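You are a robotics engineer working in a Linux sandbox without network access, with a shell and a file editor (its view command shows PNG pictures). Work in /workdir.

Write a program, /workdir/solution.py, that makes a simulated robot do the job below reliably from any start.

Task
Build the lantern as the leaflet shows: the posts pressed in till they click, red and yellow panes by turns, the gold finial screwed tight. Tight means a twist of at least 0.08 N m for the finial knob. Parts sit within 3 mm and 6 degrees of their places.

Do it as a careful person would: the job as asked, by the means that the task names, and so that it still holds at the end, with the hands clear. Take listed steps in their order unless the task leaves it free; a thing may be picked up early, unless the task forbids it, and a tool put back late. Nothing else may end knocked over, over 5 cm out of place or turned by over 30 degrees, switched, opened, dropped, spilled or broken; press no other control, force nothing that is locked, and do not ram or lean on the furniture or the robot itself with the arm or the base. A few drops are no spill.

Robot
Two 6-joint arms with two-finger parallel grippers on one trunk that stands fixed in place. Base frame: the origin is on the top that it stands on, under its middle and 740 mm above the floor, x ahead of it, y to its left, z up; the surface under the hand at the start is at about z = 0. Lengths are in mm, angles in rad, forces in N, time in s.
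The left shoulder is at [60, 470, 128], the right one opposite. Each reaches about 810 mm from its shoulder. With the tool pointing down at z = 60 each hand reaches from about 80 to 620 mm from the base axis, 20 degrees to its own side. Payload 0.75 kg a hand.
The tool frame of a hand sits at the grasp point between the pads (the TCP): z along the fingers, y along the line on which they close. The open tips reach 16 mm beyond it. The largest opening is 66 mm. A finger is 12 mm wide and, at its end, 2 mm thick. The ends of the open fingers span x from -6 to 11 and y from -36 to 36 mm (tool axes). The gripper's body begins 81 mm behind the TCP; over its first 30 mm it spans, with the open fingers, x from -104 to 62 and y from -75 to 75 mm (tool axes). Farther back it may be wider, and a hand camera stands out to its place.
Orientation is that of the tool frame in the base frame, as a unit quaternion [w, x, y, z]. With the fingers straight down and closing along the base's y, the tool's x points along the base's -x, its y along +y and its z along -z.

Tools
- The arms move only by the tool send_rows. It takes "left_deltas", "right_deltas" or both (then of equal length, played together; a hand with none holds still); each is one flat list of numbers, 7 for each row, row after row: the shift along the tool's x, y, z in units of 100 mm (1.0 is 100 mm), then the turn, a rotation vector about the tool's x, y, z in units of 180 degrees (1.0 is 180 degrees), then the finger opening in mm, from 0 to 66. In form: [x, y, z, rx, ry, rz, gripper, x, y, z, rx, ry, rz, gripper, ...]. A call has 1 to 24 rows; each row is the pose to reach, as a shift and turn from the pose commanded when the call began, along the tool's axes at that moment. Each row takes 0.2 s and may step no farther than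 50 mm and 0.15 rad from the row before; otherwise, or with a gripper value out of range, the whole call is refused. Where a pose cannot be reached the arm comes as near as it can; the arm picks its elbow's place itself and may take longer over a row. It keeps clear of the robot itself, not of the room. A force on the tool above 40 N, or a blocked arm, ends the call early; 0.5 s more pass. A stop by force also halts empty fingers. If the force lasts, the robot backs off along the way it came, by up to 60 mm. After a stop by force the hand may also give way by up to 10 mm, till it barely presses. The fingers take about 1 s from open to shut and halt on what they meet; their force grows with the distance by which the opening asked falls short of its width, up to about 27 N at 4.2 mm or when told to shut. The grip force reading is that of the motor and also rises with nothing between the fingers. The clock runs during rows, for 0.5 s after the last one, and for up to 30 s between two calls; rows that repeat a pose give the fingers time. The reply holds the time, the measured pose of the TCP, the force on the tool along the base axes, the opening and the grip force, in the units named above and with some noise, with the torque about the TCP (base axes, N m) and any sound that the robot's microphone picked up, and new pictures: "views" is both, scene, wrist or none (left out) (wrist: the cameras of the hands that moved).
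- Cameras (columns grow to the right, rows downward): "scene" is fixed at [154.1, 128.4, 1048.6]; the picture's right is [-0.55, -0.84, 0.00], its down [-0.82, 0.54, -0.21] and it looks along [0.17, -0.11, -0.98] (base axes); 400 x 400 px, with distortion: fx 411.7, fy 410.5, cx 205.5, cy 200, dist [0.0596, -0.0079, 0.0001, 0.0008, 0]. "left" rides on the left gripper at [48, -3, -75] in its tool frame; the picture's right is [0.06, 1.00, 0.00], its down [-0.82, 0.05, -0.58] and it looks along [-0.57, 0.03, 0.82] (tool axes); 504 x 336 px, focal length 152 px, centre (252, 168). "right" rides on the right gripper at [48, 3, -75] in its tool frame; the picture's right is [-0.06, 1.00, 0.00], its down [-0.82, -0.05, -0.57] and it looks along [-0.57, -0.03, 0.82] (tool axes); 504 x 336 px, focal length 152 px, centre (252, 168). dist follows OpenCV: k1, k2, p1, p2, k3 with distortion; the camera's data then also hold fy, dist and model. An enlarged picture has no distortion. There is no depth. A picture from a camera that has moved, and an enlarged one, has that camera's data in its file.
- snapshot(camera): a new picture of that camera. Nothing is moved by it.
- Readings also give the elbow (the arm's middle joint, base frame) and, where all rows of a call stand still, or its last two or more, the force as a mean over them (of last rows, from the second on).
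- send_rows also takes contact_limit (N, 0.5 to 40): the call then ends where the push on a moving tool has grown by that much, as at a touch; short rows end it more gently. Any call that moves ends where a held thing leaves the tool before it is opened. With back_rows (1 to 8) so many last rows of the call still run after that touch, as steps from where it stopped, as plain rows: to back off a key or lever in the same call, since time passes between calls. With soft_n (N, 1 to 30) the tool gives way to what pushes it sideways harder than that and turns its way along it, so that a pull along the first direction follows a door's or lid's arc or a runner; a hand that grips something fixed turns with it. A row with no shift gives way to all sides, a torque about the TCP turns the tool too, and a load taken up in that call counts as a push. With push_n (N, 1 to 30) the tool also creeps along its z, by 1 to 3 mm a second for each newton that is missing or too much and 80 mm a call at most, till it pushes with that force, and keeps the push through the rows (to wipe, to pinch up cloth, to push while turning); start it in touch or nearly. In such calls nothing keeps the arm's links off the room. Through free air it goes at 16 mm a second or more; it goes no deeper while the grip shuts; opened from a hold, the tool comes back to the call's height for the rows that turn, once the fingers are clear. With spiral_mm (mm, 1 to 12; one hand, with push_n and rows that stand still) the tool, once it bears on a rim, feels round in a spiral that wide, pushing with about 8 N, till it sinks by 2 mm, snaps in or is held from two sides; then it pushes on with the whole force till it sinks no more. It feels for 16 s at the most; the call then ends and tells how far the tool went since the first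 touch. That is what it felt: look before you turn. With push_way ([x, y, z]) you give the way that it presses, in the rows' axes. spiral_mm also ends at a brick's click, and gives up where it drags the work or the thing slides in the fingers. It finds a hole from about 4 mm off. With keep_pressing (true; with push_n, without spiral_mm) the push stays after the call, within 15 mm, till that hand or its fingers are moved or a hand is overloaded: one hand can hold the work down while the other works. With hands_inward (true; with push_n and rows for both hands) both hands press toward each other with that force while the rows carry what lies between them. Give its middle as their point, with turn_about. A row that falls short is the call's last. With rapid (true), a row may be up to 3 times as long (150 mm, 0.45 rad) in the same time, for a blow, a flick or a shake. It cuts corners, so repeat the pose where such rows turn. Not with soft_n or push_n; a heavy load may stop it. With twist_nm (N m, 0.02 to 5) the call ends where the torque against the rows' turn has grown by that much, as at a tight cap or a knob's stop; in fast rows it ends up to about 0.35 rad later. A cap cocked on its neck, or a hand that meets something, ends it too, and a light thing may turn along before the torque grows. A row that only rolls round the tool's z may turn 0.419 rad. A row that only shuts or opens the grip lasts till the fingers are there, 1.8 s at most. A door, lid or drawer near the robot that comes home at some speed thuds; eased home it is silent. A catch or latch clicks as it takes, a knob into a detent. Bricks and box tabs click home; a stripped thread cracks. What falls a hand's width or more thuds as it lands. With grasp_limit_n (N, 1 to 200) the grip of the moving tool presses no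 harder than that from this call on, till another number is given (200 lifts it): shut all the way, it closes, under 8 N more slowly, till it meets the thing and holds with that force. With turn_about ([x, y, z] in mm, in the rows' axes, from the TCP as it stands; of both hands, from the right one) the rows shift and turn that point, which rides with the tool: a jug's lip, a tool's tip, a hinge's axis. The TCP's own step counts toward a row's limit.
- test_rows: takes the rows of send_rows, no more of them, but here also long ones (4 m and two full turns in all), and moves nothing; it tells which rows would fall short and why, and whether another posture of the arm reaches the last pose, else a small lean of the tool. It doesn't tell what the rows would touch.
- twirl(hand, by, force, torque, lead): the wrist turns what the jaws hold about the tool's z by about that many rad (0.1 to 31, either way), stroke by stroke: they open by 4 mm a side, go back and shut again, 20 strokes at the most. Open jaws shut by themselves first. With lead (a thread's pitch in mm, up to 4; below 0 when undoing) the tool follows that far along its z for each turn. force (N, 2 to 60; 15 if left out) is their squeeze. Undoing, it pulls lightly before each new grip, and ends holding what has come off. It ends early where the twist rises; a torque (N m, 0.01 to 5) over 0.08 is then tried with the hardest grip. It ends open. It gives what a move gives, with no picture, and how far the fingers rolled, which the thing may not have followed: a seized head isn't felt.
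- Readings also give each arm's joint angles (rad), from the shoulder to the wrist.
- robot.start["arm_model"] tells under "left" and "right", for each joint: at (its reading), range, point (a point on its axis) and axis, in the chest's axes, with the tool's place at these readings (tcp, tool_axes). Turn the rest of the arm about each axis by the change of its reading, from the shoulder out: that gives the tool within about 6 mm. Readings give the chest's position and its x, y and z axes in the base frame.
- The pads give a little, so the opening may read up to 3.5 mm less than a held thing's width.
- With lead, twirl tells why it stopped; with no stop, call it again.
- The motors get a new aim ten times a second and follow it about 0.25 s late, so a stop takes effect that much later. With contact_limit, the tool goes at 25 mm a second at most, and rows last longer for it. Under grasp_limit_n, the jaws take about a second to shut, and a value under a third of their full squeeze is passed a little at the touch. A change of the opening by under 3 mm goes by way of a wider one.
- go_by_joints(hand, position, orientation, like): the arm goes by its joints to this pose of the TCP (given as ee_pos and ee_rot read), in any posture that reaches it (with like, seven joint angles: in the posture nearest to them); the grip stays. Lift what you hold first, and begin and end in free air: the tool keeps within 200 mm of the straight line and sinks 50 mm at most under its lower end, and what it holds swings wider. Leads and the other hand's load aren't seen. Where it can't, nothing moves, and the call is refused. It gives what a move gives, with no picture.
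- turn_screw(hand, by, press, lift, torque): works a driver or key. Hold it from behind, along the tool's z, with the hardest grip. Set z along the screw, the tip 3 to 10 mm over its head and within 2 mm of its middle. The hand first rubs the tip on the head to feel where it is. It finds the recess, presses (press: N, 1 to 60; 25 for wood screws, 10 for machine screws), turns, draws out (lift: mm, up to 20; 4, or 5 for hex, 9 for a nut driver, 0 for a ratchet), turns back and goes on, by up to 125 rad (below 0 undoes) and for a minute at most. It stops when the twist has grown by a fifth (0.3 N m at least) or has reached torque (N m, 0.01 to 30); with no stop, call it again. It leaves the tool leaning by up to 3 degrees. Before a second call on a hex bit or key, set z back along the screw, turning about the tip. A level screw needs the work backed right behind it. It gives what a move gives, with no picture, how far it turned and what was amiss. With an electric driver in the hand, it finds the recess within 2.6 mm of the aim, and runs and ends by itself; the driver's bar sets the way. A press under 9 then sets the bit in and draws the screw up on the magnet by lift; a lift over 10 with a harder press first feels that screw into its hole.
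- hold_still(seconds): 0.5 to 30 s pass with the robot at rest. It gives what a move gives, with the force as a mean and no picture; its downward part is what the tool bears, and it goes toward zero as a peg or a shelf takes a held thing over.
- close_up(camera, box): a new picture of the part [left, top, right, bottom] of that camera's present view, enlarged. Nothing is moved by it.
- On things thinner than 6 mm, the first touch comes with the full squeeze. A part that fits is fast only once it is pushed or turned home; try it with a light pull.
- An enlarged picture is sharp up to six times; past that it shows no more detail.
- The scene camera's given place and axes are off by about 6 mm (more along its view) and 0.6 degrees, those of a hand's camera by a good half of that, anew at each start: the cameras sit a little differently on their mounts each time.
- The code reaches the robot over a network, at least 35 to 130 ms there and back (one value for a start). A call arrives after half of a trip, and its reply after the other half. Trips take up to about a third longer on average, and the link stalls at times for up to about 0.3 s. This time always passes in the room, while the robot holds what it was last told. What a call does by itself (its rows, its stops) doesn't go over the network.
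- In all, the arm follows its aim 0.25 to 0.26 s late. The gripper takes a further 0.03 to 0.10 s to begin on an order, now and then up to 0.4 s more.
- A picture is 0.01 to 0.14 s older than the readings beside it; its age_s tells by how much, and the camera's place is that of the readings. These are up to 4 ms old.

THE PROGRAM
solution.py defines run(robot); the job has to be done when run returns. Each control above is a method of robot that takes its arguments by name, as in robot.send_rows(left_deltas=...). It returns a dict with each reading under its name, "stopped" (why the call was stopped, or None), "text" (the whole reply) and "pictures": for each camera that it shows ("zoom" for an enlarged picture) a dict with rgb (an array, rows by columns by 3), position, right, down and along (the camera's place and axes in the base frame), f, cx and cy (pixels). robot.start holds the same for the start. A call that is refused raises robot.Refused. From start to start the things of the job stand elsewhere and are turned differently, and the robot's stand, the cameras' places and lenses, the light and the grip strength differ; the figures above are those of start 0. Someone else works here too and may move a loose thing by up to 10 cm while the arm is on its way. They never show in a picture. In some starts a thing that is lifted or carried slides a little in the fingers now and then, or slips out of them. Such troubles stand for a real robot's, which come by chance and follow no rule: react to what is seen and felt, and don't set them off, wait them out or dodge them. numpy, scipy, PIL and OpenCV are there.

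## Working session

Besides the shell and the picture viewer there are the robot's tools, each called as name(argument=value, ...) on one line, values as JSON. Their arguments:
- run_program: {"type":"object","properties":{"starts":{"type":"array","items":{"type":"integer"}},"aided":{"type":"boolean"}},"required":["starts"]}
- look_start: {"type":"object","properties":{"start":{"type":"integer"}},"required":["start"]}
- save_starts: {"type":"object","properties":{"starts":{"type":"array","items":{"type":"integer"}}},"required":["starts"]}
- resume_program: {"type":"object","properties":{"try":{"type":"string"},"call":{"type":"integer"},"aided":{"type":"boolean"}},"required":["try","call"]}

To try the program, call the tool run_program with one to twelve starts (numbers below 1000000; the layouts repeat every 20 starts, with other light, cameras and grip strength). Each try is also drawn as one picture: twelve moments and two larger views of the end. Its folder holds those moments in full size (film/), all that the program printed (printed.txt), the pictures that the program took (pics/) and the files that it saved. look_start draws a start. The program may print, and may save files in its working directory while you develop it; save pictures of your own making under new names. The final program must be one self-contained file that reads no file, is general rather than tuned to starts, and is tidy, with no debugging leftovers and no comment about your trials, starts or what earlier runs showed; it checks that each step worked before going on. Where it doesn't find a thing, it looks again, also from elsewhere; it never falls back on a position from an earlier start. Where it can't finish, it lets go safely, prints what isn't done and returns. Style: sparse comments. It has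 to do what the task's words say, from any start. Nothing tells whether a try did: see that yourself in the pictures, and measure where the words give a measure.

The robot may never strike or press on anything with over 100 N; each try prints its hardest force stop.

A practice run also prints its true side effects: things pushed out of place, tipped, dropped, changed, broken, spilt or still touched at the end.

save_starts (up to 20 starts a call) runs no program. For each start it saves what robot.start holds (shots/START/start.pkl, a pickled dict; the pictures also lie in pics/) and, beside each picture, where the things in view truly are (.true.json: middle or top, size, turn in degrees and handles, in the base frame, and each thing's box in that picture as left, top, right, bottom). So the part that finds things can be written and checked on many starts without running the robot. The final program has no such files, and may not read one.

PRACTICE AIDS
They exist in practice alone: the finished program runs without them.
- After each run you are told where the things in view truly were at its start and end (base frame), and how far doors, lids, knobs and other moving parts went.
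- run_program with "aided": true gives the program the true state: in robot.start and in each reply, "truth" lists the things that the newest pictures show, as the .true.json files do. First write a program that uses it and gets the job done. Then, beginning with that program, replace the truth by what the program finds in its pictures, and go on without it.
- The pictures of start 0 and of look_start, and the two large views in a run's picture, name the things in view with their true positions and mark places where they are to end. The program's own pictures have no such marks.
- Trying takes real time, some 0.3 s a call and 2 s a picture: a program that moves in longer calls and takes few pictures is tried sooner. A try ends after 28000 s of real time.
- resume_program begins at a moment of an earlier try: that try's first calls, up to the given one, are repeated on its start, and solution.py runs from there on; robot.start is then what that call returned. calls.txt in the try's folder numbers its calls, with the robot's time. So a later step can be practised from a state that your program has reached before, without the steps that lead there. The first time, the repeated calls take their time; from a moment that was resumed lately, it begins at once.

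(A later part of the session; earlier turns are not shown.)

```bash
cd /workdir; sed -n '/install finial/,$p' runs/030_start34/trace.txt | grep -v "  fit sight_load\|sight_slide" | cut -c1-130 | awk 'NR<12 || NR>20' | sed 's/  */ /g' | tail -110 | cut -c1-90
```

```text
[707 1126s] roll 1.6 False 0.088 q6 -0.99 gap 23.8 z [292.66 -22.85 251.1 ]
[708 1129s] roll 1.6 False 0.069 q6 0.611 gap 23.8 z [293.43 -20.16 250.23]
[710 1133s] roll -3.21 False -0.011 q6 -2.599 gap 41.9 z [294.26 -22.59 253.53]
[717 1142s] roll 0.03 False 0.087 q6 -2.573 gap 23.5 z [295.49 -22.16 251.59]
[718 1143s] roll 0.03 False 0.068 q6 -2.543 gap 23.5 z [295.53 -22.25 251.63]
[719 1144s] roll 0.03 False 0.067 q6 -2.513 gap 23.5 z [295.72 -22.05 251.57]
[720 1145s] roll 0.03 False 0.058 q6 -2.48 gap 23.5 z [295.18 -23.2 253.78]
[721 1147s] roll 0.03 False -0.046 q6 -2.449 gap 23.5 z [295.62 -22.05 251.63]
[722 1148s] roll 0.03 False 0.108 q6 -2.423 gap 23.5 z [295.82 -22.17 251.64]
[723 1149s] roll 0.03 False 0.078 q6 -2.391 gap 23.5 z [295.97 -22.27 251.64]
[724 1150s] roll 0.03 False -0.006 q6 -2.361 gap 23.5 z [296.05 -22.1 251.58]
[725 1151s] roll 0.03 False 0.109 q6 -2.334 gap 23.5 z [296.2 -22.19 251.58]
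[726 1153s] roll 0.03 False 0.015 q6 -2.304 gap 23.5 z [296.33 -22.31 251.58]
[727 1154s] roll 0.03 False 0.088 q6 -2.272 gap 23.5 z [296.62 -22.49 251.32]
[728 1155s] roll 0.03 False -0.003 q6 -2.243 gap 23.5 z [296.57 -22.66 251.27]
[730 1158s] roll -0.36 False 0.029 q6 -2.588 gap 42.5 z [296.68 -22.74 251.19]
[736 1166s] roll 1.6 False 0.048 q6 -0.988 gap 23.3 z [295.34 -21.69 251.61]
[737 1169s] roll 1.6 False 0.058 q6 0.613 gap 23.3 z [294.88 -21.6 250.8 ]
[738 1171s] roll 1.6 False 0.058 q6 2.208 gap 23.3 z [296.58 -20.83 250.93]
[740 1174s] roll 0.03 False 0.018 q6 2.243 gap 22.8 z [297.02 -21.3 248.56]
[741 1175s] roll 0.03 False 0.048 q6 2.265 gap 22.8 z [296.99 -21.72 248.63]
[743 1180s] roll -4.86 False -0.003 q6 -2.581 gap 41.9 z [296.73 -23.2 252.8 ]
[750 1191s] roll 1.6 False 0.011 q6 -0.983 gap 22.8 z [292.95 -20.42 248.71]
[751 1194s] roll 1.6 False 0.058 q6 0.616 gap 22.8 z [293.69 -19.65 248.64]
[752 1197s] roll 1.6 False -0.028 q6 2.218 gap 22.8 z [294.11 -20.02 248.36]
[754 1199s] roll 0.03 False 0.069 q6 2.25 gap 22.2 z [294.58 -20.6 247.36]
[755 1200s] roll 0.03 False 0.069 q6 2.278 gap 22.2 z [295.04 -20.72 247.41]
[757 1206s] roll -4.88 False -0.022 q6 -2.592 gap 42.2 z [293.97 -21.55 252.08]
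[764 1216s] roll 1.6 False -0.008 q6 -0.986 gap 23.9 z [293.17 -20.14 250.51]
[765 1220s] roll 1.6 False 0.058 q6 0.613 gap 23.8 z [294.75 -19.38 249.8 ]
[766 1222s] roll 1.6 False 0.023 q6 2.21 gap 23.8 z [296.11 -21.12 250.51]
[768 1225s] roll 0.03 False 0.038 q6 2.238 gap 23.1 z [296.68 -20.83 252.2 ]
[769 1226s] roll 0.03 False 0.117 q6 2.269 gap 23.1 z [297.18 -20.91 250.6 ]
[770 1227s] roll 0.01 False 0.087 q6 2.278 gap 23.1 z [296.99 -20.82 250.61]
[771 1228s] roll 0.03 False 0.01 q6 2.313 gap 23.1 z [296.22 -20.6 250.47]
[773 1233s] roll -4.91 False -0.0 q6 -2.592 gap 42.2 z [295.4 -22.6 253.46]
[779 1242s] roll 1.6 False 0.027 q6 -0.993 gap 23.1 z [295.55 -22.51 249.82]
[780 1244s] roll 1.6 False 0.027 q6 0.607 gap 23.1 z [295.92 -21.5 249.01]
[781 1247s] roll 1.6 False 0.018 q6 2.206 gap 23.1 z [297.65 -22.26 247.89]
[783 1249s] roll 0.03 False 0.038 q6 2.241 gap 22.8 z [297.09 -22.59 249.84]
[784 1250s] roll 0.03 False 0.038 q6 2.264 gap 22.8 z [297.1 -22.95 249.93]
[786 1256s] roll -4.86 False -0.012 q6 -2.588 gap 41.7 z [296.6 -23.85 251.64]
[792 1265s] roll 1.6 False 0.058 q6 -0.997 gap 23.7 z [294.54 -22.6 250.41]
[793 1268s] roll 1.6 False 0.099 q6 0.611 gap 23.7 z [295.2 -20.75 249.76]
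[794 1270s] roll 1.6 False 0.068 q6 2.211 gap 23.5 z [295.44 -21.75 251.65]
[796 1272s] roll 0.03 False 0.058 q6 2.239 gap 23.1 z [296.4 -20.71 249.69]
[797 1274s] roll 0.03 False 0.058 q6 2.267 gap 23.1 z [295.74 -20.11 249.68]
[799 1279s] roll -4.87 False -0.001 q6 -2.588 gap 42.1 z [295.56 -20.66 248.43]
[803 1287s] roll 1.6 False 0.002 q6 -0.988 gap 23.8 z [294.6 -22.29 249.36]
[804 1291s] roll 1.6 False 0.078 q6 0.607 gap 23.7 z [294.69 -20.06 248.82]
[805 1293s] roll 1.6 False 0.059 q6 2.213 gap 23.7 z [295.49 -21.33 249.67]
[807 1295s] roll 0.03 False 0.049 q6 2.243 gap 23.1 z [294.94 -21.72 249.64]
[808 1296s] roll 0.03 False 0.048 q6 2.272 gap 23.1 z [294.78 -22.24 249.73]
[810 1301s] roll -4.87 False 0.037 q6 -2.59 gap 42.2 z [295.05 -22.09 250.89]
[815 1309s] roll 1.6 False 0.087 q6 -0.993 gap 23.7 z [296.19 -24.11 254.67]
[816 1312s] roll 1.6 False 0.088 q6 0.607 gap 23.7 z [292.57 -20.52 254.84]
[818 1316s] roll -3.21 False 0.018 q6 -2.588 gap 41.7 z [295.24 -22.49 252.25]
[825 1324s] roll 0.03 False 0.078 q6 -2.559 gap 25.4 z [296.13 -21.82 248.48]
[826 1326s] roll 0.03 False -0.038 q6 -2.531 gap 25.4 z [295.93 -21.79 248.63]
[827 1327s] roll 0.03 False 0.058 q6 -2.503 gap 25.4 z [295.92 -22.28 249.25]
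[828 1328s] roll 0.03 False 0.013 q6 -2.47 gap 25.4 z [295.77 -22.18 249.15]
[829 1329s] roll 0.03 False -0.017 q6 -2.44 gap 25.4 z [295.68 -22.41 249.75]
[830 1330s] roll 0.03 False -0.036 q6 -2.412 gap 25.4 z [295.71 -22.41 249.66]
[831 1332s] roll 0.03 False 0.023 q6 -2.377 gap 25.4 z [295.89 -22.56 249.65]
[832 1333s] roll 0.03 False 0.023 q6 -2.347 gap 25.4 z [295.8 -22.52 249.57]
[833 1334s] roll 0.03 False 0.013 q6 -2.323 gap 25.4 z [295.78 -22.53 249.57]
[834 1335s] roll 0.03 False -0.007 q6 -2.288 gap 25.4 z [295.91 -22.58 249.47]
[835 1336s] roll 0.03 False -0.017 q6 -2.258 gap 25.4 z [295.9 -22.65 249.48]
[836 1338s] roll 0.03 False -0.007 q6 -2.227 gap 25.4 z [295.92 -22.67 249.39]
[838 1340s] roll -0.37 False 0.047 q6 -2.595 gap 42.4 z [295.8 -22.23 248.24]
[844 1349s] roll 1.6 False 0.021 q6 -0.997 gap 26.0 z [294.91 -23.29 254.23]
[845 1353s] roll 1.6 False 0.037 q6 0.6 gap 26.0 z [293.71 -22.08 254.59]
[846 1356s] roll 1.6 False 0.038 q6 2.203 gap 26.0 z [295.12 -21.93 255.5 ]
[848 1358s] roll 0.03 False 0.066 q6 2.229 gap 25.4 z [295.07 -21.98 255.46]
[849 1359s] roll 0.03 False 0.079 q6 2.26 gap 25.4 z [295.21 -21.67 254.35]
[851 1364s] roll -4.86 False 0.007 q6 -2.59 gap 42.4 z [295.72 -23.22 255.49]
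[856 1373s] roll 1.6 False 0.019 q6 -0.995 gap 26.3 z [293.85 -22.87 250.65]
[857 1376s] roll 1.6 False 0.049 q6 0.606 gap 26.3 z [294.5 -21.55 250.44]
[858 1378s] roll 1.6 False 0.039 q6 2.204 gap 26.3 z [295.47 -22.44 250.6 ]
[860 1381s] roll 0.03 False 0.11 q6 2.236 gap 25.4 z [295.3 -22.31 251.57]
[861 1382s] roll 0.03 False 0.064 q6 2.269 gap 25.4 z [295.42 -22.08 251.01]
[863 1386s] roll -2.27 False -0.002 q6 0.007 gap 42.4 z [294. -22.02 252.75]
[868 1392s] fit sight roof slack 5 moved [-1.58 0.81 1.12] [ 0.25 0.23 -0.05] share 0.79 g
[869 1392s] fit sight_seated finial slack 3 moved [ 0.64 0.26 -0.2 ] [ 0.2 0.31 -0. ] shar
[869 1392s] seated finial [294.11 -21.21] [ 0.55 -0.55 -0.2 ]
[873 1402s] roll -2.59 False 0.029 q6 -2.592 gap 43.9 z [294.85 -20.92 246.56]
[877 1410s] roll 1.6 False 0.09 q6 -1.002 gap 24.7 z [298.19 -26.06 250.75]
[879 1413s] roll -1.6 False -0.049 q6 -2.578 gap 41.7 z [294.11 -22.86 251.44]
[885 1420s] roll 0.03 False 0.135 q6 -2.567 gap 25.5 z [294.9 -22.32 254.05]
[886 1422s] roll 0.01 False 0.125 q6 -2.553 gap 25.5 z [294.9 -22.4 254.14]
[887 1423s] roll 0.01 False 0.127 q6 -2.546 gap 25.5 z [294.9 -22.4 254.14]
[888 1424s] roll 0.01 False 0.126 q6 -2.536 gap 25.5 z [294.89 -22.4 254.14]
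[889 1425s] roll 0.01 False 0.149 q6 -2.524 gap 25.5 z [294.91 -22.46 254.11]
[890 1426s] roll 0.01 False 0.166 q6 -2.513 gap 25.5 z [294.95 -22.54 254.25]
[891 1428s] roll 0.01 False 0.166 q6 -2.505 gap 25.5 z [294.94 -22.54 254.25]
[892 1429s] roll 0.01 False 0.187 q6 -2.484 gap 25.5 z [294.93 -22.55 254.25]
[893 1430s] roll 0.01 False 0.147 q6 -2.475 gap 25.5 z [294.93 -22.62 254.25]
[894 1431s] roll 0.01 False 0.167 q6 -2.466 gap 25.5 z [295.04 -22.68 254.25]
[895 1432s] roll 0.01 False 0.156 q6 -2.456 gap 25.5 z [295.03 -22.68 254.25]
[896 1434s] roll 0.01 False 0.166 q6 -2.438 gap 25.5 z [294.88 -22.7 254.26]
[897 1435s] roll 0.01 False 0.156 q6 -2.429 gap 25.5 z [294.88 -22.77 254.26]
[898 1436s] roll 0.01 False 0.146 q6 -2.419 gap 25.5 z [294.87 -22.77 254.26]
[899 1437s] roll 0.01 False 0.187 q6 -2.403 gap 25.5 z [294.82 -22.86 254.19]
[900 1438s] roll 0.01 False 0.167 q6 -2.395 gap 25.5 z [294.82 -22.86 254.19]
[901 1440s] roll 0.01 False 0.156 q6 -2.379 gap 25.5 z [294.78 -23. 254.18]
[902 1441s] roll 0.01 False 0.168 q6 -2.37 gap 25.5 z [294.77 -23. 254.18]
[903 1442s] roll 0.01 False 0.227 q6 -2.363 gap 25.5 z [294.77 -23.01 254.18]
[904 1443s] roll 0.01 False 0.296 q6 -2.361 gap 25.5 z [294.77 -23.01 254.18]
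[906 1447s] roll 2.32 False 0.069 q6 -0.009 gap 42.5 z [293.4 -21.41 254.37]
[910 1455s] real time 2270 cpu 75
```

```bash
cd /workdir; sed -n '/install finial/,$p' runs/030_start42/trace.txt | grep "roll" | sed 's/  */ /g' | tail -62 | cut -c1-90
```

```text
[821 1302s] roll 0.03 False 0.068 q6 -2.416 gap 25.4 z [300.23 -24.28 254.68]
[822 1304s] roll 0.03 False 0.039 q6 -2.389 gap 25.4 z [300.58 -23.36 251.41]
[823 1305s] roll 0.03 False 0.038 q6 -2.36 gap 25.4 z [300.51 -24.16 252. ]
[824 1306s] roll 0.03 False 0.033 q6 -2.328 gap 25.4 z [300.74 -24.15 252.01]
[825 1307s] roll 0.03 False 0.047 q6 -2.302 gap 25.4 z [300.64 -24.4 253.05]
[826 1309s] roll 0.03 False 0.028 q6 -2.271 gap 25.4 z [300.74 -24.45 253.06]
[827 1310s] roll 0.03 False -0.006 q6 -2.244 gap 25.4 z [300.88 -24.51 252.95]
[829 1312s] roll -0.36 False -0.027 q6 -2.587 gap 42.4 z [300.87 -23.51 251.45]
[833 1321s] roll 1.6 False 0.079 q6 -0.997 gap 26.0 z [299.87 -25.3 251.22]
[834 1323s] roll 1.6 False 0.05 q6 0.606 gap 26.0 z [296.34 -22.06 250.46]
[836 1327s] roll -3.21 False 0.01 q6 -2.59 gap 42.0 z [300.13 -22.49 248.26]
[842 1335s] roll 0.03 False 0.038 q6 -2.562 gap 25.4 z [300.61 -23.24 251.12]
[843 1336s] roll 0.03 False 0.067 q6 -2.534 gap 25.4 z [300.91 -23.02 249.73]
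[844 1338s] roll 0.03 False 0.078 q6 -2.503 gap 25.4 z [300.92 -23.11 249.73]
[845 1339s] roll 0.03 False 0.078 q6 -2.477 gap 25.4 z [300.88 -23.27 249.7 ]
[846 1340s] roll 0.03 False 0.059 q6 -2.445 gap 25.4 z [300.79 -23.5 249.77]
[847 1341s] roll 0.03 False 0.048 q6 -2.412 gap 25.4 z [300.79 -23.66 249.95]
[848 1343s] roll 0.03 False 0.006 q6 -2.384 gap 25.4 z [300.62 -23.67 249.25]
[849 1344s] roll 0.03 False 0.069 q6 -2.353 gap 25.4 z [300.62 -23.65 249.38]
[850 1345s] roll 0.03 False 0.051 q6 -2.325 gap 25.4 z [300.6 -23.7 249.28]
[851 1346s] roll 0.03 False 0.018 q6 -2.293 gap 25.4 z [300.66 -24.18 249.5 ]
[852 1348s] roll 0.03 False 0.078 q6 -2.267 gap 25.4 z [300.63 -24.73 249.58]
[853 1349s] roll 0.03 False 0.058 q6 -2.231 gap 25.4 z [300.38 -24.73 252.04]
[855 1352s] roll -0.37 False 0.028 q6 -2.594 gap 42.4 z [301.31 -23.64 251.27]
[859 1359s] roll 1.6 False 0.058 q6 -1.004 gap 26.0 z [299.75 -24.24 251.52]
[860 1361s] roll 1.6 False 0.06 q6 0.602 gap 26.0 z [296.46 -21.68 252.21]
[862 1366s] roll -3.2 False 0.008 q6 -2.595 gap 42.0 z [300.24 -22.2 251.57]
[869 1374s] roll 0.03 False 0.038 q6 -2.567 gap 25.4 z [300.88 -23.72 252.03]
[870 1376s] roll 0.03 False 0.047 q6 -2.536 gap 25.4 z [301.33 -23.43 252.49]
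[871 1377s] roll 0.03 False 0.076 q6 -2.512 gap 25.4 z [301.29 -23.58 252.39]
[872 1378s] roll 0.03 False 0.067 q6 -2.477 gap 25.4 z [301.28 -23.86 252.33]
[873 1379s] roll 0.03 False 0.108 q6 -2.45 gap 25.4 z [301.46 -23.62 250.74]
[874 1380s] roll 0.03 False 0.058 q6 -2.419 gap 25.4 z [301.58 -23.7 250.64]
[875 1382s] roll 0.03 False 0.068 q6 -2.395 gap 25.4 z [301.74 -23.8 250.55]
[876 1383s] roll 0.03 False 0.057 q6 -2.361 gap 25.4 z [301.84 -23.7 250.58]
[877 1384s] roll 0.03 False 0.056 q6 -2.328 gap 25.4 z [301.62 -23.59 247.44]
[878 1385s] roll 0.03 False 0.048 q6 -2.297 gap 25.4 z [301.14 -24.3 251.68]
[879 1386s] roll 0.03 False 0.099 q6 -2.271 gap 25.4 z [301.42 -24.19 250.45]
[880 1388s] roll 0.03 False 0.078 q6 -2.241 gap 25.4 z [301.48 -24.21 250.36]
[882 1390s] roll -0.36 False 0.009 q6 -2.59 gap 42.4 z [301.99 -24.17 252.43]
[886 1399s] roll 1.6 False 0.02 q6 -0.993 gap 26.0 z [298.8 -24.9 252.82]
[887 1402s] roll 1.6 False 0.04 q6 0.604 gap 26.0 z [297.18 -22.82 252.76]
[889 1407s] roll -3.2 False 0.009 q6 -2.59 gap 42.0 z [298.92 -23.51 251.58]
[894 1414s] roll 0.03 False 0.099 q6 -2.567 gap 25.4 z [299.65 -23.79 251.5 ]
[895 1415s] roll 0.03 False 0.058 q6 -2.532 gap 25.4 z [299.48 -23.67 252.12]
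[896 1416s] roll 0.03 False 0.05 q6 -2.506 gap 25.4 z [299.71 -23.59 250.87]
[897 1417s] roll 0.03 False 0.069 q6 -2.477 gap 25.4 z [299.74 -23.6 250.85]
[898 1418s] roll 0.03 False 0.069 q6 -2.445 gap 25.4 z [299.73 -23.68 250.77]
[899 1420s] roll 0.03 False 0.079 q6 -2.421 gap 25.4 z [299.81 -23.71 250.67]
[900 1421s] roll 0.03 False 0.049 q6 -2.391 gap 25.4 z [299.79 -23.72 250.58]
[901 1422s] roll 0.03 False 0.04 q6 -2.358 gap 25.4 z [299.86 -23.81 250.48]
[902 1423s] roll 0.03 False 0.069 q6 -2.327 gap 25.4 z [299.95 -23.85 250.39]
[903 1425s] roll 0.03 False 0.039 q6 -2.304 gap 25.4 z [299.82 -24.07 250.36]
[904 1426s] roll 0.03 False 0.069 q6 -2.265 gap 25.4 z [299.78 -24.21 251.07]
[905 1427s] roll 0.03 False 0.039 q6 -2.238 gap 25.4 z [299.87 -24.19 251.08]
[907 1430s] roll -0.36 False 0.019 q6 -2.588 gap 42.4 z [300.38 -23.75 248.94]
[913 1440s] roll 1.6 False 0.067 q6 -1.0 gap 26.2 z [299.4 -24.48 251.45]
[914 1443s] roll 1.6 False 0.089 q6 0.597 gap 26.4 z [298.99 -21.85 251.7 ]
[915 1446s] roll 1.6 False 0.068 q6 2.201 gap 26.4 z [299.37 -22.05 252.76]
[917 1449s] roll 0.03 False 0.219 q6 2.22 gap 25.6 z [299.28 -22.13 252.69]
[918 1450s] roll 0.01 False 0.188 q6 2.234 gap 25.6 z [299.38 -22.06 252.63]
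[920 1454s] roll -2.26 False 0.019 q6 -0.003 gap 41.6 z [298.19 -22.6 250.12]
```

run_program(starts=[39,44,45,46,47,48,49,50,51,52,53,54])

```text
start 39: the program ran to its end; ended at 1191 s after 774 calls; force stops 0; side effects: none; picture: runs/031_start39/film.png
truly, at the start (base frame, mm): electric candle middle [520.0, -72.0, 36.0], turned 146.0 degrees; red pane middle [418.0, -187.0, 71.0], turned -94.0 degrees; yellow pane middle [409.0, -267.0, 71.0], turned -94.0 degrees; red pane middle [459.0, -190.0, 71.0], turned -94.0 degrees; yellow pane middle [454.0, -270.0, 71.0], turned -94.0 degrees; red pane middle [504.0, -194.0, 71.0], turned -94.0 degrees; yellow pane middle [498.0, -273.0, 71.0], turned -94.0 degrees; lantern frame middle [151.0, 213.0, 7.0], turned 86.0 degrees; lantern roof middle [272.0, -415.0, 35.0], turned -82.0 degrees; lantern post middle [469.0, 123.0, 79.0], turned 93.0 degrees; lantern post middle [472.0, 72.0, 79.0], turned 93.0 degrees; lantern post middle [475.0, 20.0, 79.0], turned 93.0 degrees; lantern post middle [521.0, 126.0, 79.0], turned 93.0 degrees; lantern post middle [524.0, 75.0, 79.0], turned 93.0 degrees; lantern post middle [527.0, 23.0, 79.0], turned 93.0 degrees; finial knob middle [406.0, 80.0, 22.0], turned -167.0 degrees
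truly, at the end (base frame, mm): electric candle middle [286.0, -70.0, 54.0], turned 161.0 degrees; red pane middle [315.0, -19.0, 84.0], turned -30.0 degrees; red pane middle [227.0, -70.0, 84.0], turned -90.0 degrees; yellow pane middle [256.0, -121.0, 84.0], turned -30.0 degrees; red pane middle [315.0, -120.0, 84.0], turned -150.0 degrees; lantern frame middle [286.0, -69.0, 159.0], turned 90.0 degrees; lantern roof middle [286.0, -69.0, 192.0], turned -32.0 degrees; lantern post middle [344.0, -104.0, 92.0], turned 75.0 degrees; lantern post middle [227.0, -104.0, 92.0], turned 60.0 degrees; lantern post middle [285.0, -138.0, 92.0], turned 105.0 degrees; lantern post middle [285.0, -2.0, 92.0], turned 76.0 degrees; finial knob middle [286.0, -69.0, 239.0], turned 165.0 degrees; front stop middle [264.0, 400.0, 30.0], turned -90.0 degrees; front stop middle [264.0, 468.0, 30.0], turned -90.0 degrees; small yellow cup middle [350.0, 372.0, 30.0], turned -65.0 degrees; small red cup middle [350.0, 460.0, 30.0], turned -90.0 degrees
done
time 1191.2 placed 16

start 44: the program ran to its end; ended at 1230 s after 787 calls; force stops 0; side effects: none; picture: runs/031_start44/film.png
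truly, at the start (base frame, mm): electric candle middle [607.0, 242.0, 36.0], turned -68.0 degrees; red pane middle [403.0, -292.0, 71.0], turned -99.0 degrees; yellow pane middle [388.0, -370.0, 71.0], turned -99.0 degrees; red pane middle [445.0, -298.0, 71.0], turned -99.0 degrees; yellow pane middle [432.0, -377.0, 71.0], turned -99.0 degrees; red pane middle [489.0, -305.0, 71.0], turned -99.0 degrees; yellow pane middle [476.0, -384.0, 71.0], turned -99.0 degrees; lantern frame middle [184.0, 174.0, 7.0], turned -162.0 degrees; lantern roof middle [137.0, -305.0, 35.0], turned 161.0 degrees; lantern post middle [385.0, 274.0, 79.0], turned 77.0 degrees; lantern post middle [373.0, 223.0, 79.0], turned 77.0 degrees; lantern post middle [361.0, 173.0, 79.0], turned 77.0 degrees; lantern post middle [436.0, 262.0, 79.0], turned 77.0 degrees; lantern post middle [424.0, 211.0, 79.0], turned 77.0 degrees; lantern post middle [412.0, 161.0, 79.0], turned 77.0 degrees; finial knob middle [452.0, 95.0, 22.0], turned 101.0 degrees
truly, at the end (base frame, mm): electric candle middle [285.0, -71.0, 54.0], turned -113.0 degrees; yellow pane middle [256.0, -121.0, 84.0], turned -30.0 degrees; red pane middle [315.0, -121.0, 84.0], turned -150.0 degrees; lantern frame middle [285.0, -70.0, 159.0], turned -151.0 degrees; lantern roof middle [285.0, -70.0, 192.0], turned -152.0 degrees; lantern post middle [226.0, -104.0, 92.0], turned 30.0 degrees; lantern post middle [285.0, -138.0, 92.0], turned 30.0 degrees; lantern post middle [344.0, -104.0, 92.0], turned 61.0 degrees; lantern post middle [344.0, -36.0, 92.0], turned 45.0 degrees; lantern post middle [226.0, -36.0, 92.0], turned 46.0 degrees; lantern post middle [285.0, -2.0, 92.0], turned 60.0 degrees; finial knob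 middle [285.0, -70.0, 239.0], turned 93.0 degrees; front stop middle [264.0, 400.0, 30.0], turned -90.0 degrees; front stop middle [264.0, 468.0, 30.0], turned -90.0 degrees; yellow price ticket middle [216.0, 400.0, 23.0], turned -90.0 degrees; small yellow cup middle [350.0, 372.0, 30.0], turned -65.0 degrees
done
time 1229.6 placed 16

start 45: the program ran to its end; ended at 1183 s after 736 calls; force stops 0; side effects: none; picture: runs/031_start45/film.png
truly, at the start (base frame, mm): electric candle middle [414.0, -71.0, 36.0], turned 130.0 degrees; red pane middle [371.0, -285.0, 71.0], turned -87.0 degrees; yellow pane middle [372.0, -365.0, 71.0], turned -87.0 degrees; red pane middle [412.0, -282.0, 71.0], turned -87.0 degrees; yellow pane middle [417.0, -362.0, 71.0], turned -87.0 degrees; red pane middle [457.0, -280.0, 71.0], turned -87.0 degrees; yellow pane middle [462.0, -360.0, 71.0], turned -87.0 degrees; lantern frame middle [183.0, 154.0, 7.0], turned -69.0 degrees; lantern roof middle [182.0, -282.0, 35.0], turned 82.0 degrees; lantern post middle [475.0, 181.0, 79.0], turned 87.0 degrees; lantern post middle [472.0, 129.0, 79.0], turned 87.0 degrees; lantern post middle [469.0, 78.0, 79.0], turned 87.0 degrees; lantern post middle [527.0, 178.0, 79.0], turned 87.0 degrees; lantern post middle [524.0, 126.0, 79.0], turned 87.0 degrees; lantern post middle [521.0, 74.0, 79.0], turned 87.0 degrees; finial knob middle [523.0, -292.0, 22.0], turned 38.0 degrees
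truly, at the end (base frame, mm): electric candle middle [285.0, -69.0, 54.0], turned 160.0 degrees; red pane middle [314.0, -19.0, 84.0], turned -30.0 degrees; yellow pane middle [256.0, -19.0, 84.0], turned -150.0 degrees; red pane middle [226.0, -70.0, 84.0], turned -90.0 degrees; yellow pane middle [255.0, -121.0, 84.0], turned 150.0 degrees; red pane middle [315.0, -121.0, 84.0], turned -150.0 degrees; lantern frame middle [285.0, -70.0, 159.0], turned -91.0 degrees; lantern roof middle [285.0, -70.0, 192.0], turned 28.0 degrees; lantern post middle [285.0, -138.0, 92.0], turned 46.0 degrees; lantern post middle [226.0, -104.0, 92.0], turned 46.0 degrees; lantern post middle [344.0, -36.0, 92.0], turned 57.0 degrees; lantern post middle [344.0, -104.0, 92.0], turned 61.0 degrees; lantern post middle [226.0, -36.0, 92.0], turned 45.0 degrees; lantern post middle [285.0, -2.0, 92.0], turned 61.0 degrees; finial knob middle [285.0, -70.0, 239.0], turned 84.0 degrees; front stop middle [264.0, 400.0, 30.0], turned -90.0 degrees
done
time 1183.3 placed 16

start 46: the program ran to its end; ended at 1166 s after 743 calls; force stops 0; side effects: none; picture: runs/031_start46/film.png
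truly, at the start (base frame, mm): electric candle middle [356.0, -208.0, 36.0], turned 52.0 degrees; red pane middle [373.0, -326.0, 71.0], turned -88.0 degrees; yellow pane middle [373.0, -406.0, 71.0], turned -88.0 degrees; red pane middle [415.0, -324.0, 71.0], turned -88.0 degrees; yellow pane middle [418.0, -404.0, 71.0], turned -88.0 degrees; red pane middle [460.0, -323.0, 71.0], turned -88.0 degrees; yellow pane middle [463.0, -403.0, 71.0], turned -88.0 degrees; lantern frame middle [157.0, 181.0, 7.0], turned -1.0 degrees; lantern roof middle [64.0, -194.0, 35.0], turned 17.0 degrees; lantern post middle [394.0, 217.0, 79.0], turned 88.0 degrees; lantern post middle [393.0, 165.0, 79.0], turned 88.0 degrees; lantern post middle [391.0, 113.0, 79.0], turned 88.0 degrees; lantern post middle [446.0, 216.0, 79.0], turned 88.0 degrees; lantern post middle [445.0, 164.0, 79.0], turned 88.0 degrees; lantern post middle [443.0, 112.0, 79.0], turned 88.0 degrees; finial knob middle [547.0, 193.0, 22.0], turned -162.0 degrees
truly, at the end (base frame, mm): red pane middle [227.0, -70.0, 84.0], turned -90.0 degrees; yellow pane middle [255.0, -121.0, 84.0], turned -30.0 degrees; red pane middle [315.0, -121.0, 84.0], turned -150.0 degrees; lantern frame middle [285.0, -70.0, 159.0], turned 29.0 degrees; lantern roof middle [285.0, -70.0, 192.0], turned -32.0 degrees; lantern post middle [285.0, -138.0, 92.0], turned 45.0 degrees; lantern post middle [226.0, -104.0, 92.0], turned 61.0 degrees; lantern post middle [344.0, -36.0, 92.0], turned 75.0 degrees; lantern post middle [344.0, -104.0, 92.0], turned 61.0 degrees; finial knob middle [285.0, -70.0, 239.0], turned 165.0 degrees; front stop middle [264.0, 400.0, 30.0], turned -90.0 degrees; front stop middle [264.0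, 468.0, 30.0], turned -90.0 degrees; yellow price ticket middle [216.0, 400.0, 23.0], turned -90.0 degrees; small yellow cup middle [350.0, 372.0, 30.0], turned -65.0 degrees; small red cup middle [350.0, 460.0, 30.0], turned -90.0 degrees; red price ticket middle [216.0, 468.0, 23.0], turned -90.0 degrees
done
time 1166.4 placed 16

start 47: the program ran to its end; ended at 1404 s after 830 calls; force stops 0; side effects: none; picture: runs/031_start47/film.png
truly, at the start (base frame, mm): electric candle middle [521.0, -91.0, 36.0], turned -180.0 degrees; red pane middle [438.0, -228.0, 71.0], turned -102.0 degrees; yellow pane middle [418.0, -305.0, 71.0], turned -102.0 degrees; red pane middle [479.0, -237.0, 71.0], turned -102.0 degrees; yellow pane middle [462.0, -315.0, 71.0], turned -102.0 degrees; red pane middle [523.0, -246.0, 71.0], turned -102.0 degrees; yellow pane middle [506.0, -324.0, 71.0], turned -102.0 degrees; lantern frame middle [135.0, 219.0, 7.0], turned 2.0 degrees; lantern roof middle [102.0, -282.0, 35.0], turned 100.0 degrees; lantern post middle [394.0, 264.0, 79.0], turned 94.0 degrees; lantern post middle [398.0, 212.0, 79.0], turned 94.0 degrees; lantern post middle [401.0, 160.0, 79.0], turned 94.0 degrees; lantern post middle [446.0, 267.0, 79.0], turned 94.0 degrees; lantern post middle [449.0, 215.0, 79.0], turned 94.0 degrees; lantern post middle [453.0, 163.0, 79.0], turned 94.0 degrees; finial knob middle [545.0, 230.0, 22.0], turned -5.0 degrees
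truly, at the end (base frame, mm): red pane middle [315.0, 31.0, 84.0], turned -31.0 degrees; yellow pane middle [256.0, 31.0, 84.0], turned -150.0 degrees; red pane middle [226.0, -19.0, 84.0], turned -90.0 degrees; yellow pane middle [256.0, -71.0, 84.0], turned -30.0 degrees; red pane middle [315.0, -71.0, 84.0], turned -150.0 degrees; yellow pane middle [344.0, -20.0, 84.0], turned -90.0 degrees; lantern frame middle [285.0, -20.0, 159.0], turned 29.0 degrees; lantern roof middle [285.0, -20.0, 192.0], turned 88.0 degrees; lantern post middle [285.0, -88.0, 92.0], turned 46.0 degrees; lantern post middle [226.0, -54.0, 92.0], turned 59.0 degrees; lantern post middle [344.0, 14.0, 92.0], turned 61.0 degrees; lantern post middle [344.0, -54.0, 92.0], turned 60.0 degrees; lantern post middle [227.0, 14.0, 92.0], turned 45.0 degrees; lantern post middle [286.0, 48.0, 92.0], turned 73.0 degrees; finial knob middle [285.0, -20.0, 239.0], turned 92.0 degrees; front stop middle [264.0, 450.0, 30.0], turned -90.0 degrees
done
time 1403.7 placed 16

start 48: the program ran to its end; ended at 1527 s after 965 calls; force stops 0; side effects: none; picture: runs/031_start48/film.png
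truly, at the start (base frame, mm): electric candle middle [503.0, 332.0, 36.0], turned 8.0 degrees; red pane middle [397.0, -258.0, 71.0], turned -64.0 degrees; yellow pane middle [429.0, -331.0, 71.0], turned -64.0 degrees; red pane middle [435.0, -240.0, 71.0], turned -64.0 degrees; yellow pane middle [470.0, -312.0, 71.0], turned -64.0 degrees; red pane middle [475.0, -220.0, 71.0], turned -64.0 degrees; yellow pane middle [510.0, -292.0, 71.0], turned -64.0 degrees; lantern frame middle [229.0, 231.0, 7.0], turned 88.0 degrees; lantern roof middle [69.0, -204.0, 35.0], turned -153.0 degrees; lantern post middle [386.0, 228.0, 79.0], turned 92.0 degrees; lantern post middle [387.0, 176.0, 79.0], turned 92.0 degrees; lantern post middle [389.0, 124.0, 79.0], turned 92.0 degrees; lantern post middle [438.0, 230.0, 79.0], turned 92.0 degrees; lantern post middle [439.0, 178.0, 79.0], turned 92.0 degrees; lantern post middle [441.0, 126.0, 79.0], turned 92.0 degrees; finial knob middle [514.0, 49.0, 22.0], turned -9.0 degrees
truly, at the end (base frame, mm): electric candle middle [285.0, -21.0, 54.0], turned -52.0 degrees; yellow pane middle [256.0, -71.0, 84.0], turned 150.0 degrees; red pane middle [315.0, -71.0, 84.0], turned -150.0 degrees; lantern frame middle [285.0, -21.0, 159.0], turned 89.0 degrees; lantern roof middle [285.0, -21.0, 192.0], turned -152.0 degrees; lantern post middle [285.0, -89.0, 92.0], turned 60.0 degrees; lantern post middle [344.0, -54.0, 92.0], turned 75.0 degrees; lantern post middle [226.0, -55.0, 92.0], turned 60.0 degrees; lantern post middle [344.0, 14.0, 92.0], turned 61.0 degrees; lantern post middle [226.0, 13.0, 92.0], turned 60.0 degrees; finial knob middle [285.0, -21.0, 239.0], turned -26.0 degrees; front stop middle [264.0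, 450.0, 30.0], turned -90.0 degrees; small yellow cup middle [350.0, 422.0, 30.0], turned -65.0 degrees; yellow price ticket middle [216.0, 450.0, 23.0], turned -90.0 degrees; front stop middle [264.0, 518.0, 30.0], turned -90.0 degrees; small red cup middle [350.0, 510.0, 30.0], turned -90.0 degrees
done
time 1526.6 placed 16

start 49: the program ran to its end; ended at 1258 s after 783 calls; force stops 0; side effects: none; picture: runs/031_start49/film.png
truly, at the start (base frame, mm): electric candle middle [430.0, -119.0, 36.0], turned 116.0 degrees; red pane middle [361.0, -295.0, 71.0], turned -117.0 degrees; yellow pane middle [322.0, -365.0, 71.0], turned -117.0 degrees; red pane middle [398.0, -314.0, 71.0], turned -117.0 degrees; yellow pane middle [362.0, -385.0, 71.0], turned -117.0 degrees; red pane middle [438.0, -334.0, 71.0], turned -117.0 degrees; yellow pane middle [403.0, -406.0, 71.0], turned -117.0 degrees; lantern frame middle [183.0, 207.0, 7.0], turned 66.0 degrees; lantern roof middle [156.0, -287.0, 35.0], turned -30.0 degrees; lantern post middle [377.0, 244.0, 79.0], turned 94.0 degrees; lantern post middle [380.0, 192.0, 79.0], turned 94.0 degrees; lantern post middle [383.0, 141.0, 79.0], turned 94.0 degrees; lantern post middle [429.0, 248.0, 79.0], turned 94.0 degrees; lantern post middle [432.0, 196.0, 79.0], turned 94.0 degrees; lantern post middle [435.0, 144.0, 79.0], turned 94.0 degrees; finial knob middle [631.0, -292.0, 22.0], turned -163.0 degrees
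truly, at the end (base frame, mm): electric candle middle [285.0, -70.0, 54.0], turned 131.0 degrees; red pane middle [314.0, -19.0, 84.0], turned -30.0 degrees; yellow pane middle [255.0, -19.0, 84.0], turned -150.0 degrees; red pane middle [226.0, -70.0, 84.0], turned -90.0 degrees; yellow pane middle [256.0, -121.0, 84.0], turned -30.0 degrees; red pane middle [314.0, -121.0, 84.0], turned -150.0 degrees; lantern frame middle [285.0, -70.0, 159.0], turned 90.0 degrees; lantern roof middle [285.0, -70.0, 192.0], turned -32.0 degrees; lantern post middle [285.0, -138.0, 92.0], turned 60.0 degrees; lantern post middle [344.0, -104.0, 92.0], turned 81.0 degrees; lantern post middle [226.0, -104.0, 92.0], turned 61.0 degrees; lantern post middle [343.0, -36.0, 92.0], turned 62.0 degrees; lantern post middle [226.0, -36.0, 92.0], turned 60.0 degrees; lantern post middle [284.0, -2.0, 92.0], turned 76.0 degrees; finial knob middle [285.0, -70.0, 239.0], turned -120.0 degrees; front stop middle [264.0, 400.0, 30.0], turned -90.0 degrees
done
time 1258.4 placed 16

start 50: the program ran to its end; ended at 1374 s after 926 calls; force stops 0; side effects: none; picture: runs/031_start50/film.png
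truly, at the start (base frame, mm): electric candle middle [551.0, 237.0, 36.0], turned -129.0 degrees; red pane middle [418.0, -300.0, 71.0], turned -91.0 degrees; yellow pane middle [413.0, -380.0, 71.0], turned -91.0 degrees; red pane middle [459.0, -301.0, 71.0], turned -91.0 degrees; yellow pane middle [458.0, -381.0, 71.0], turned -91.0 degrees; red pane middle [504.0, -302.0, 71.0], turned -91.0 degrees; yellow pane middle [503.0, -382.0, 71.0], turned -91.0 degrees; lantern frame middle [150.0, 222.0, 7.0], turned 59.0 degrees; lantern roof middle [85.0, -195.0, 35.0], turned 107.0 degrees; lantern post middle [404.0, 273.0, 79.0], turned 79.0 degrees; lantern post middle [394.0, 222.0, 79.0], turned 79.0 degrees; lantern post middle [385.0, 171.0, 79.0], turned 79.0 degrees; lantern post middle [455.0, 263.0, 79.0], turned 79.0 degrees; lantern post middle [446.0, 212.0, 79.0], turned 79.0 degrees; lantern post middle [436.0, 161.0, 79.0], turned 79.0 degrees; finial knob middle [402.0, -150.0, 22.0], turned -36.0 degrees
truly, at the end (base frame, mm): electric candle middle [285.0, -70.0, 54.0], turned 155.0 degrees; yellow pane middle [255.0, -19.0, 84.0], turned -150.0 degrees; red pane middle [225.0, -70.0, 84.0], turned -90.0 degrees; yellow pane middle [253.0, -124.0, 84.0], turned 150.0 degrees; red pane middle [314.0, -121.0, 84.0], turned -150.0 degrees; lantern frame middle [284.0, -70.0, 159.0], turned 89.0 degrees; lantern roof middle [284.0, -70.0, 192.0], turned 28.0 degrees; lantern post middle [225.0, -104.0, 92.0], turned 29.0 degrees; lantern post middle [284.0, -138.0, 92.0], turned 30.0 degrees; lantern post middle [343.0, -104.0, 92.0], turned 61.0 degrees; lantern post middle [343.0, -36.0, 92.0], turned 45.0 degrees; lantern post middle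 [225.0, -36.0, 92.0], turned 46.0 degrees; lantern post middle [284.0, -2.0, 92.0], turned 60.0 degrees; finial knob middle [284.0, -70.0, 239.0], turned -66.0 degrees; front stop middle [264.0, 400.0, 30.0], turned -90.0 degrees; front stop middle [264.0, 468.0, 30.0], turned -90.0 degrees
done
time 1373.5 placed 16

start 51: the program ran to its end; ended at 1294 s after 816 calls; force stops 0; side effects: none; picture: runs/031_start51/film.png
truly, at the start (base frame, mm): electric candle middle [442.0, -44.0, 36.0], turned -16.0 degrees; red pane middle [442.0, -206.0, 71.0], turned -118.0 degrees; yellow pane middle [401.0, -275.0, 71.0], turned -118.0 degrees; red pane middle [478.0, -226.0, 71.0], turned -118.0 degrees; yellow pane middle [440.0, -296.0, 71.0], turned -118.0 degrees; red pane middle [518.0, -247.0, 71.0], turned -118.0 degrees; yellow pane middle [480.0, -317.0, 71.0], turned -118.0 degrees; lantern frame middle [73.0, 175.0, 7.0], turned 173.0 degrees; lantern roof middle [116.0, -232.0, 35.0], turned -180.0 degrees; lantern post middle [435.0, 313.0, 79.0], turned 62.0 degrees; lantern post middle [411.0, 267.0, 79.0], turned 62.0 degrees; lantern post middle [387.0, 221.0, 79.0], turned 62.0 degrees; lantern post middle [481.0, 289.0, 79.0], turned 62.0 degrees; lantern post middle [457.0, 243.0, 79.0], turned 62.0 degrees; lantern post middle [433.0, 197.0, 79.0], turned 62.0 degrees; finial knob middle [446.0, 11.0, 22.0], turned 7.0 degrees
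truly, at the end (base frame, mm): electric candle middle [285.0, -19.0, 54.0], turned 0.0 degrees; red pane middle [315.0, 31.0, 84.0], turned -30.0 degrees; yellow pane middle [256.0, 31.0, 84.0], turned -150.0 degrees; red pane middle [226.0, -20.0, 84.0], turned -90.0 degrees; yellow pane middle [255.0, -71.0, 84.0], turned -30.0 degrees; red pane middle [315.0, -71.0, 84.0], turned -150.0 degrees; lantern frame middle [285.0, -20.0, 159.0], turned -151.0 degrees; lantern roof middle [285.0, -20.0, 192.0], turned -152.0 degrees; lantern post middle [344.0, -54.0, 92.0], turned 30.0 degrees; lantern post middle [285.0, -88.0, 92.0], turned 15.0 degrees; lantern post middle [226.0, 14.0, 92.0], turned 30.0 degrees; lantern post middle [344.0, 14.0, 92.0], turned 30.0 degrees; lantern post middle [226.0, -54.0, 92.0], turned 15.0 degrees; lantern post middle [285.0, 48.0, 92.0], turned 45.0 degrees; finial knob middle [285.0, -20.0, 239.0], turned 35.0 degrees; front stop middle [264.0, 450.0, 30.0], turned -90.0 degrees
done
time 1293.8 placed 16

start 52: the program ran to its end; ended at 1169 s after 732 calls; force stops 0; side effects: none; picture: runs/031_start52/film.png
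truly, at the start (base frame, mm): electric candle middle [444.0, -2.0, 36.0], turned -156.0 degrees; red pane middle [381.0, -304.0, 71.0], turned -104.0 degrees; yellow pane middle [359.0, -381.0, 71.0], turned -104.0 degrees; red pane middle [421.0, -314.0, 71.0], turned -104.0 degrees; yellow pane middle [402.0, -392.0, 71.0], turned -104.0 degrees; red pane middle [465.0, -325.0, 71.0], turned -104.0 degrees; yellow pane middle [446.0, -402.0, 71.0], turned -104.0 degrees; lantern frame middle [233.0, 167.0, 7.0], turned -120.0 degrees; lantern roof middle [212.0, -316.0, 35.0], turned 117.0 degrees; lantern post middle [447.0, 182.0, 79.0], turned 92.0 degrees; lantern post middle [449.0, 130.0, 79.0], turned 92.0 degrees; lantern post middle [451.0, 78.0, 79.0], turned 92.0 degrees; lantern post middle [499.0, 184.0, 79.0], turned 92.0 degrees; lantern post middle [501.0, 132.0, 79.0], turned 92.0 degrees; lantern post middle [503.0, 80.0, 79.0], turned 92.0 degrees; finial knob middle [474.0, -196.0, 22.0], turned -140.0 degrees
truly, at the end (base frame, mm): electric candle middle [285.0, -69.0, 54.0], turned -141.0 degrees; red pane middle [226.0, -70.0, 84.0], turned -90.0 degrees; yellow pane middle [255.0, -121.0, 84.0], turned -30.0 degrees; red pane middle [315.0, -121.0, 84.0], turned -150.0 degrees; lantern frame middle [285.0, -70.0, 159.0], turned -91.0 degrees; lantern roof middle [285.0, -70.0, 192.0], turned 148.0 degrees; lantern post middle [285.0, -138.0, 92.0], turned 61.0 degrees; lantern post middle [344.0, -104.0, 92.0], turned 75.0 degrees; lantern post middle [226.0, -104.0, 92.0], turned 61.0 degrees; lantern post middle [344.0, -36.0, 92.0], turned 61.0 degrees; lantern post middle [226.0, -36.0, 92.0], turned 60.0 degrees; finial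 knob middle [285.0, -70.0, 239.0], turned -112.0 degrees; front stop middle [264.0, 400.0, 30.0], turned -90.0 degrees; front stop middle [264.0, 468.0, 30.0], turned -90.0 degrees; small yellow cup middle [350.0, 372.0, 30.0], turned -65.0 degrees; small red cup middle [350.0, 460.0, 30.0], turned -90.0 degrees
done
time 1168.5 placed 16

start 53: the program ran to its end; ended at 1566 s after 964 calls; force stops 0; side effects: none; picture: runs/031_start53/film.png
truly, at the start (base frame, mm): electric candle middle [518.0, -32.0, 36.0], turned -27.0 degrees; red pane middle [406.0, -224.0, 71.0], turned -74.0 degrees; yellow pane middle [425.0, -302.0, 71.0], turned -74.0 degrees; red pane middle [446.0, -212.0, 71.0], turned -74.0 degrees; yellow pane middle [468.0, -289.0, 71.0], turned -74.0 degrees; red pane middle [489.0, -200.0, 71.0], turned -74.0 degrees; yellow pane middle [511.0, -277.0, 71.0], turned -74.0 degrees; lantern frame middle [98.0, 205.0, 7.0], turned 75.0 degrees; lantern roof middle [197.0, -305.0, 35.0], turned 51.0 degrees; lantern post middle [356.0, 278.0, 79.0], turned 72.0 degrees; lantern post middle [340.0, 229.0, 79.0], turned 72.0 degrees; lantern post middle [325.0, 179.0, 79.0], turned 72.0 degrees; lantern post middle [406.0, 262.0, 79.0], turned 72.0 degrees; lantern post middle [390.0, 213.0, 79.0], turned 72.0 degrees; lantern post middle [374.0, 163.0, 79.0], turned 72.0 degrees; finial knob middle [448.0, -97.0, 22.0], turned 123.0 degrees
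truly, at the end (base frame, mm): electric candle middle [286.0, -20.0, 54.0], turned 3.0 degrees; red pane middle [315.0, 31.0, 84.0], turned -30.0 degrees; red pane middle [226.0, -20.0, 84.0], turned -90.0 degrees; yellow pane middle [255.0, -71.0, 84.0], turned -30.0 degrees; red pane middle [315.0, -71.0, 84.0], turned -150.0 degrees; lantern frame middle [285.0, -20.0, 159.0], turned 89.0 degrees; lantern roof middle [285.0, -20.0, 192.0], turned -32.0 degrees; lantern post middle [285.0, -88.0, 92.0], turned 29.0 degrees; lantern post middle [344.0, -54.0, 92.0], turned 61.0 degrees; lantern post middle [226.0, -54.0, 92.0], turned 46.0 degrees; lantern post middle [344.0, 14.0, 92.0], turned 30.0 degrees; lantern post middle [226.0, 14.0, 92.0], turned 45.0 degrees; lantern post middle [285.0, 48.0, 92.0], turned 60.0 degrees; finial knob middle [285.0, -20.0, 239.0], turned 16.0 degrees; front stop middle [264.0, 450.0, 30.0], turned -90.0 degrees; small yellow cup middle [350.0, 422.0, 30.0], turned -65.0 degrees
done
time 1566.3 placed 16

start 54: the program ran to its end; ended at 1349 s after 850 calls; force stops 0; side effects: none; picture: runs/031_start54/film.png
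truly, at the start (base frame, mm): electric candle middle [476.0, -36.0, 36.0], turned -35.0 degrees; red pane middle [418.0, -197.0, 71.0], turned -85.0 degrees; yellow pane middle [422.0, -277.0, 71.0], turned -85.0 degrees; red pane middle [460.0, -193.0, 71.0], turned -85.0 degrees; yellow pane middle [467.0, -273.0, 71.0], turned -85.0 degrees; red pane middle [505.0, -189.0, 71.0], turned -85.0 degrees; yellow pane middle [512.0, -269.0, 71.0], turned -85.0 degrees; lantern frame middle [168.0, 219.0, 7.0], turned 175.0 degrees; lantern roof middle [278.0, -340.0, 35.0], turned 110.0 degrees; lantern post middle [357.0, 209.0, 79.0], turned 127.0 degrees; lantern post middle [388.0, 168.0, 79.0], turned 127.0 degrees; lantern post middle [420.0, 126.0, 79.0], turned 127.0 degrees; lantern post middle [398.0, 241.0, 79.0], turned 127.0 degrees; lantern post middle [430.0, 199.0, 79.0], turned 127.0 degrees; lantern post middle [461.0, 158.0, 79.0], turned 127.0 degrees; finial knob middle [344.0, -158.0, 22.0], turned 126.0 degrees
truly, at the end (base frame, mm): electric candle middle [286.0, -20.0, 54.0], turned -20.0 degrees; red pane middle [315.0, 31.0, 84.0], turned -30.0 degrees; yellow pane middle [256.0, 31.0, 84.0], turned -150.0 degrees; red pane middle [226.0, -20.0, 84.0], turned -90.0 degrees; yellow pane middle [256.0, -71.0, 84.0], turned -30.0 degrees; red pane middle [315.0, -71.0, 84.0], turned -150.0 degrees; lantern frame middle [285.0, -20.0, 159.0], turned -151.0 degrees; lantern roof middle [285.0, -20.0, 192.0], turned 148.0 degrees; lantern post middle [285.0, -88.0, 92.0], turned 91.0 degrees; lantern post middle [344.0, -54.0, 92.0], turned 106.0 degrees; lantern post middle [227.0, 14.0, 92.0], turned 105.0 degrees; lantern post middle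 [344.0, 14.0, 92.0], turned 105.0 degrees; lantern post middle [226.0, -54.0, 92.0], turned 91.0 degrees; lantern post middle [286.0, 48.0, 92.0], turned 106.0 degrees; finial knob middle [285.0, -20.0, 239.0], turned 128.0 degrees; front stop middle [264.0, 450.0, 30.0], turned -90.0 degrees
done
time 1348.8 placed 16
```

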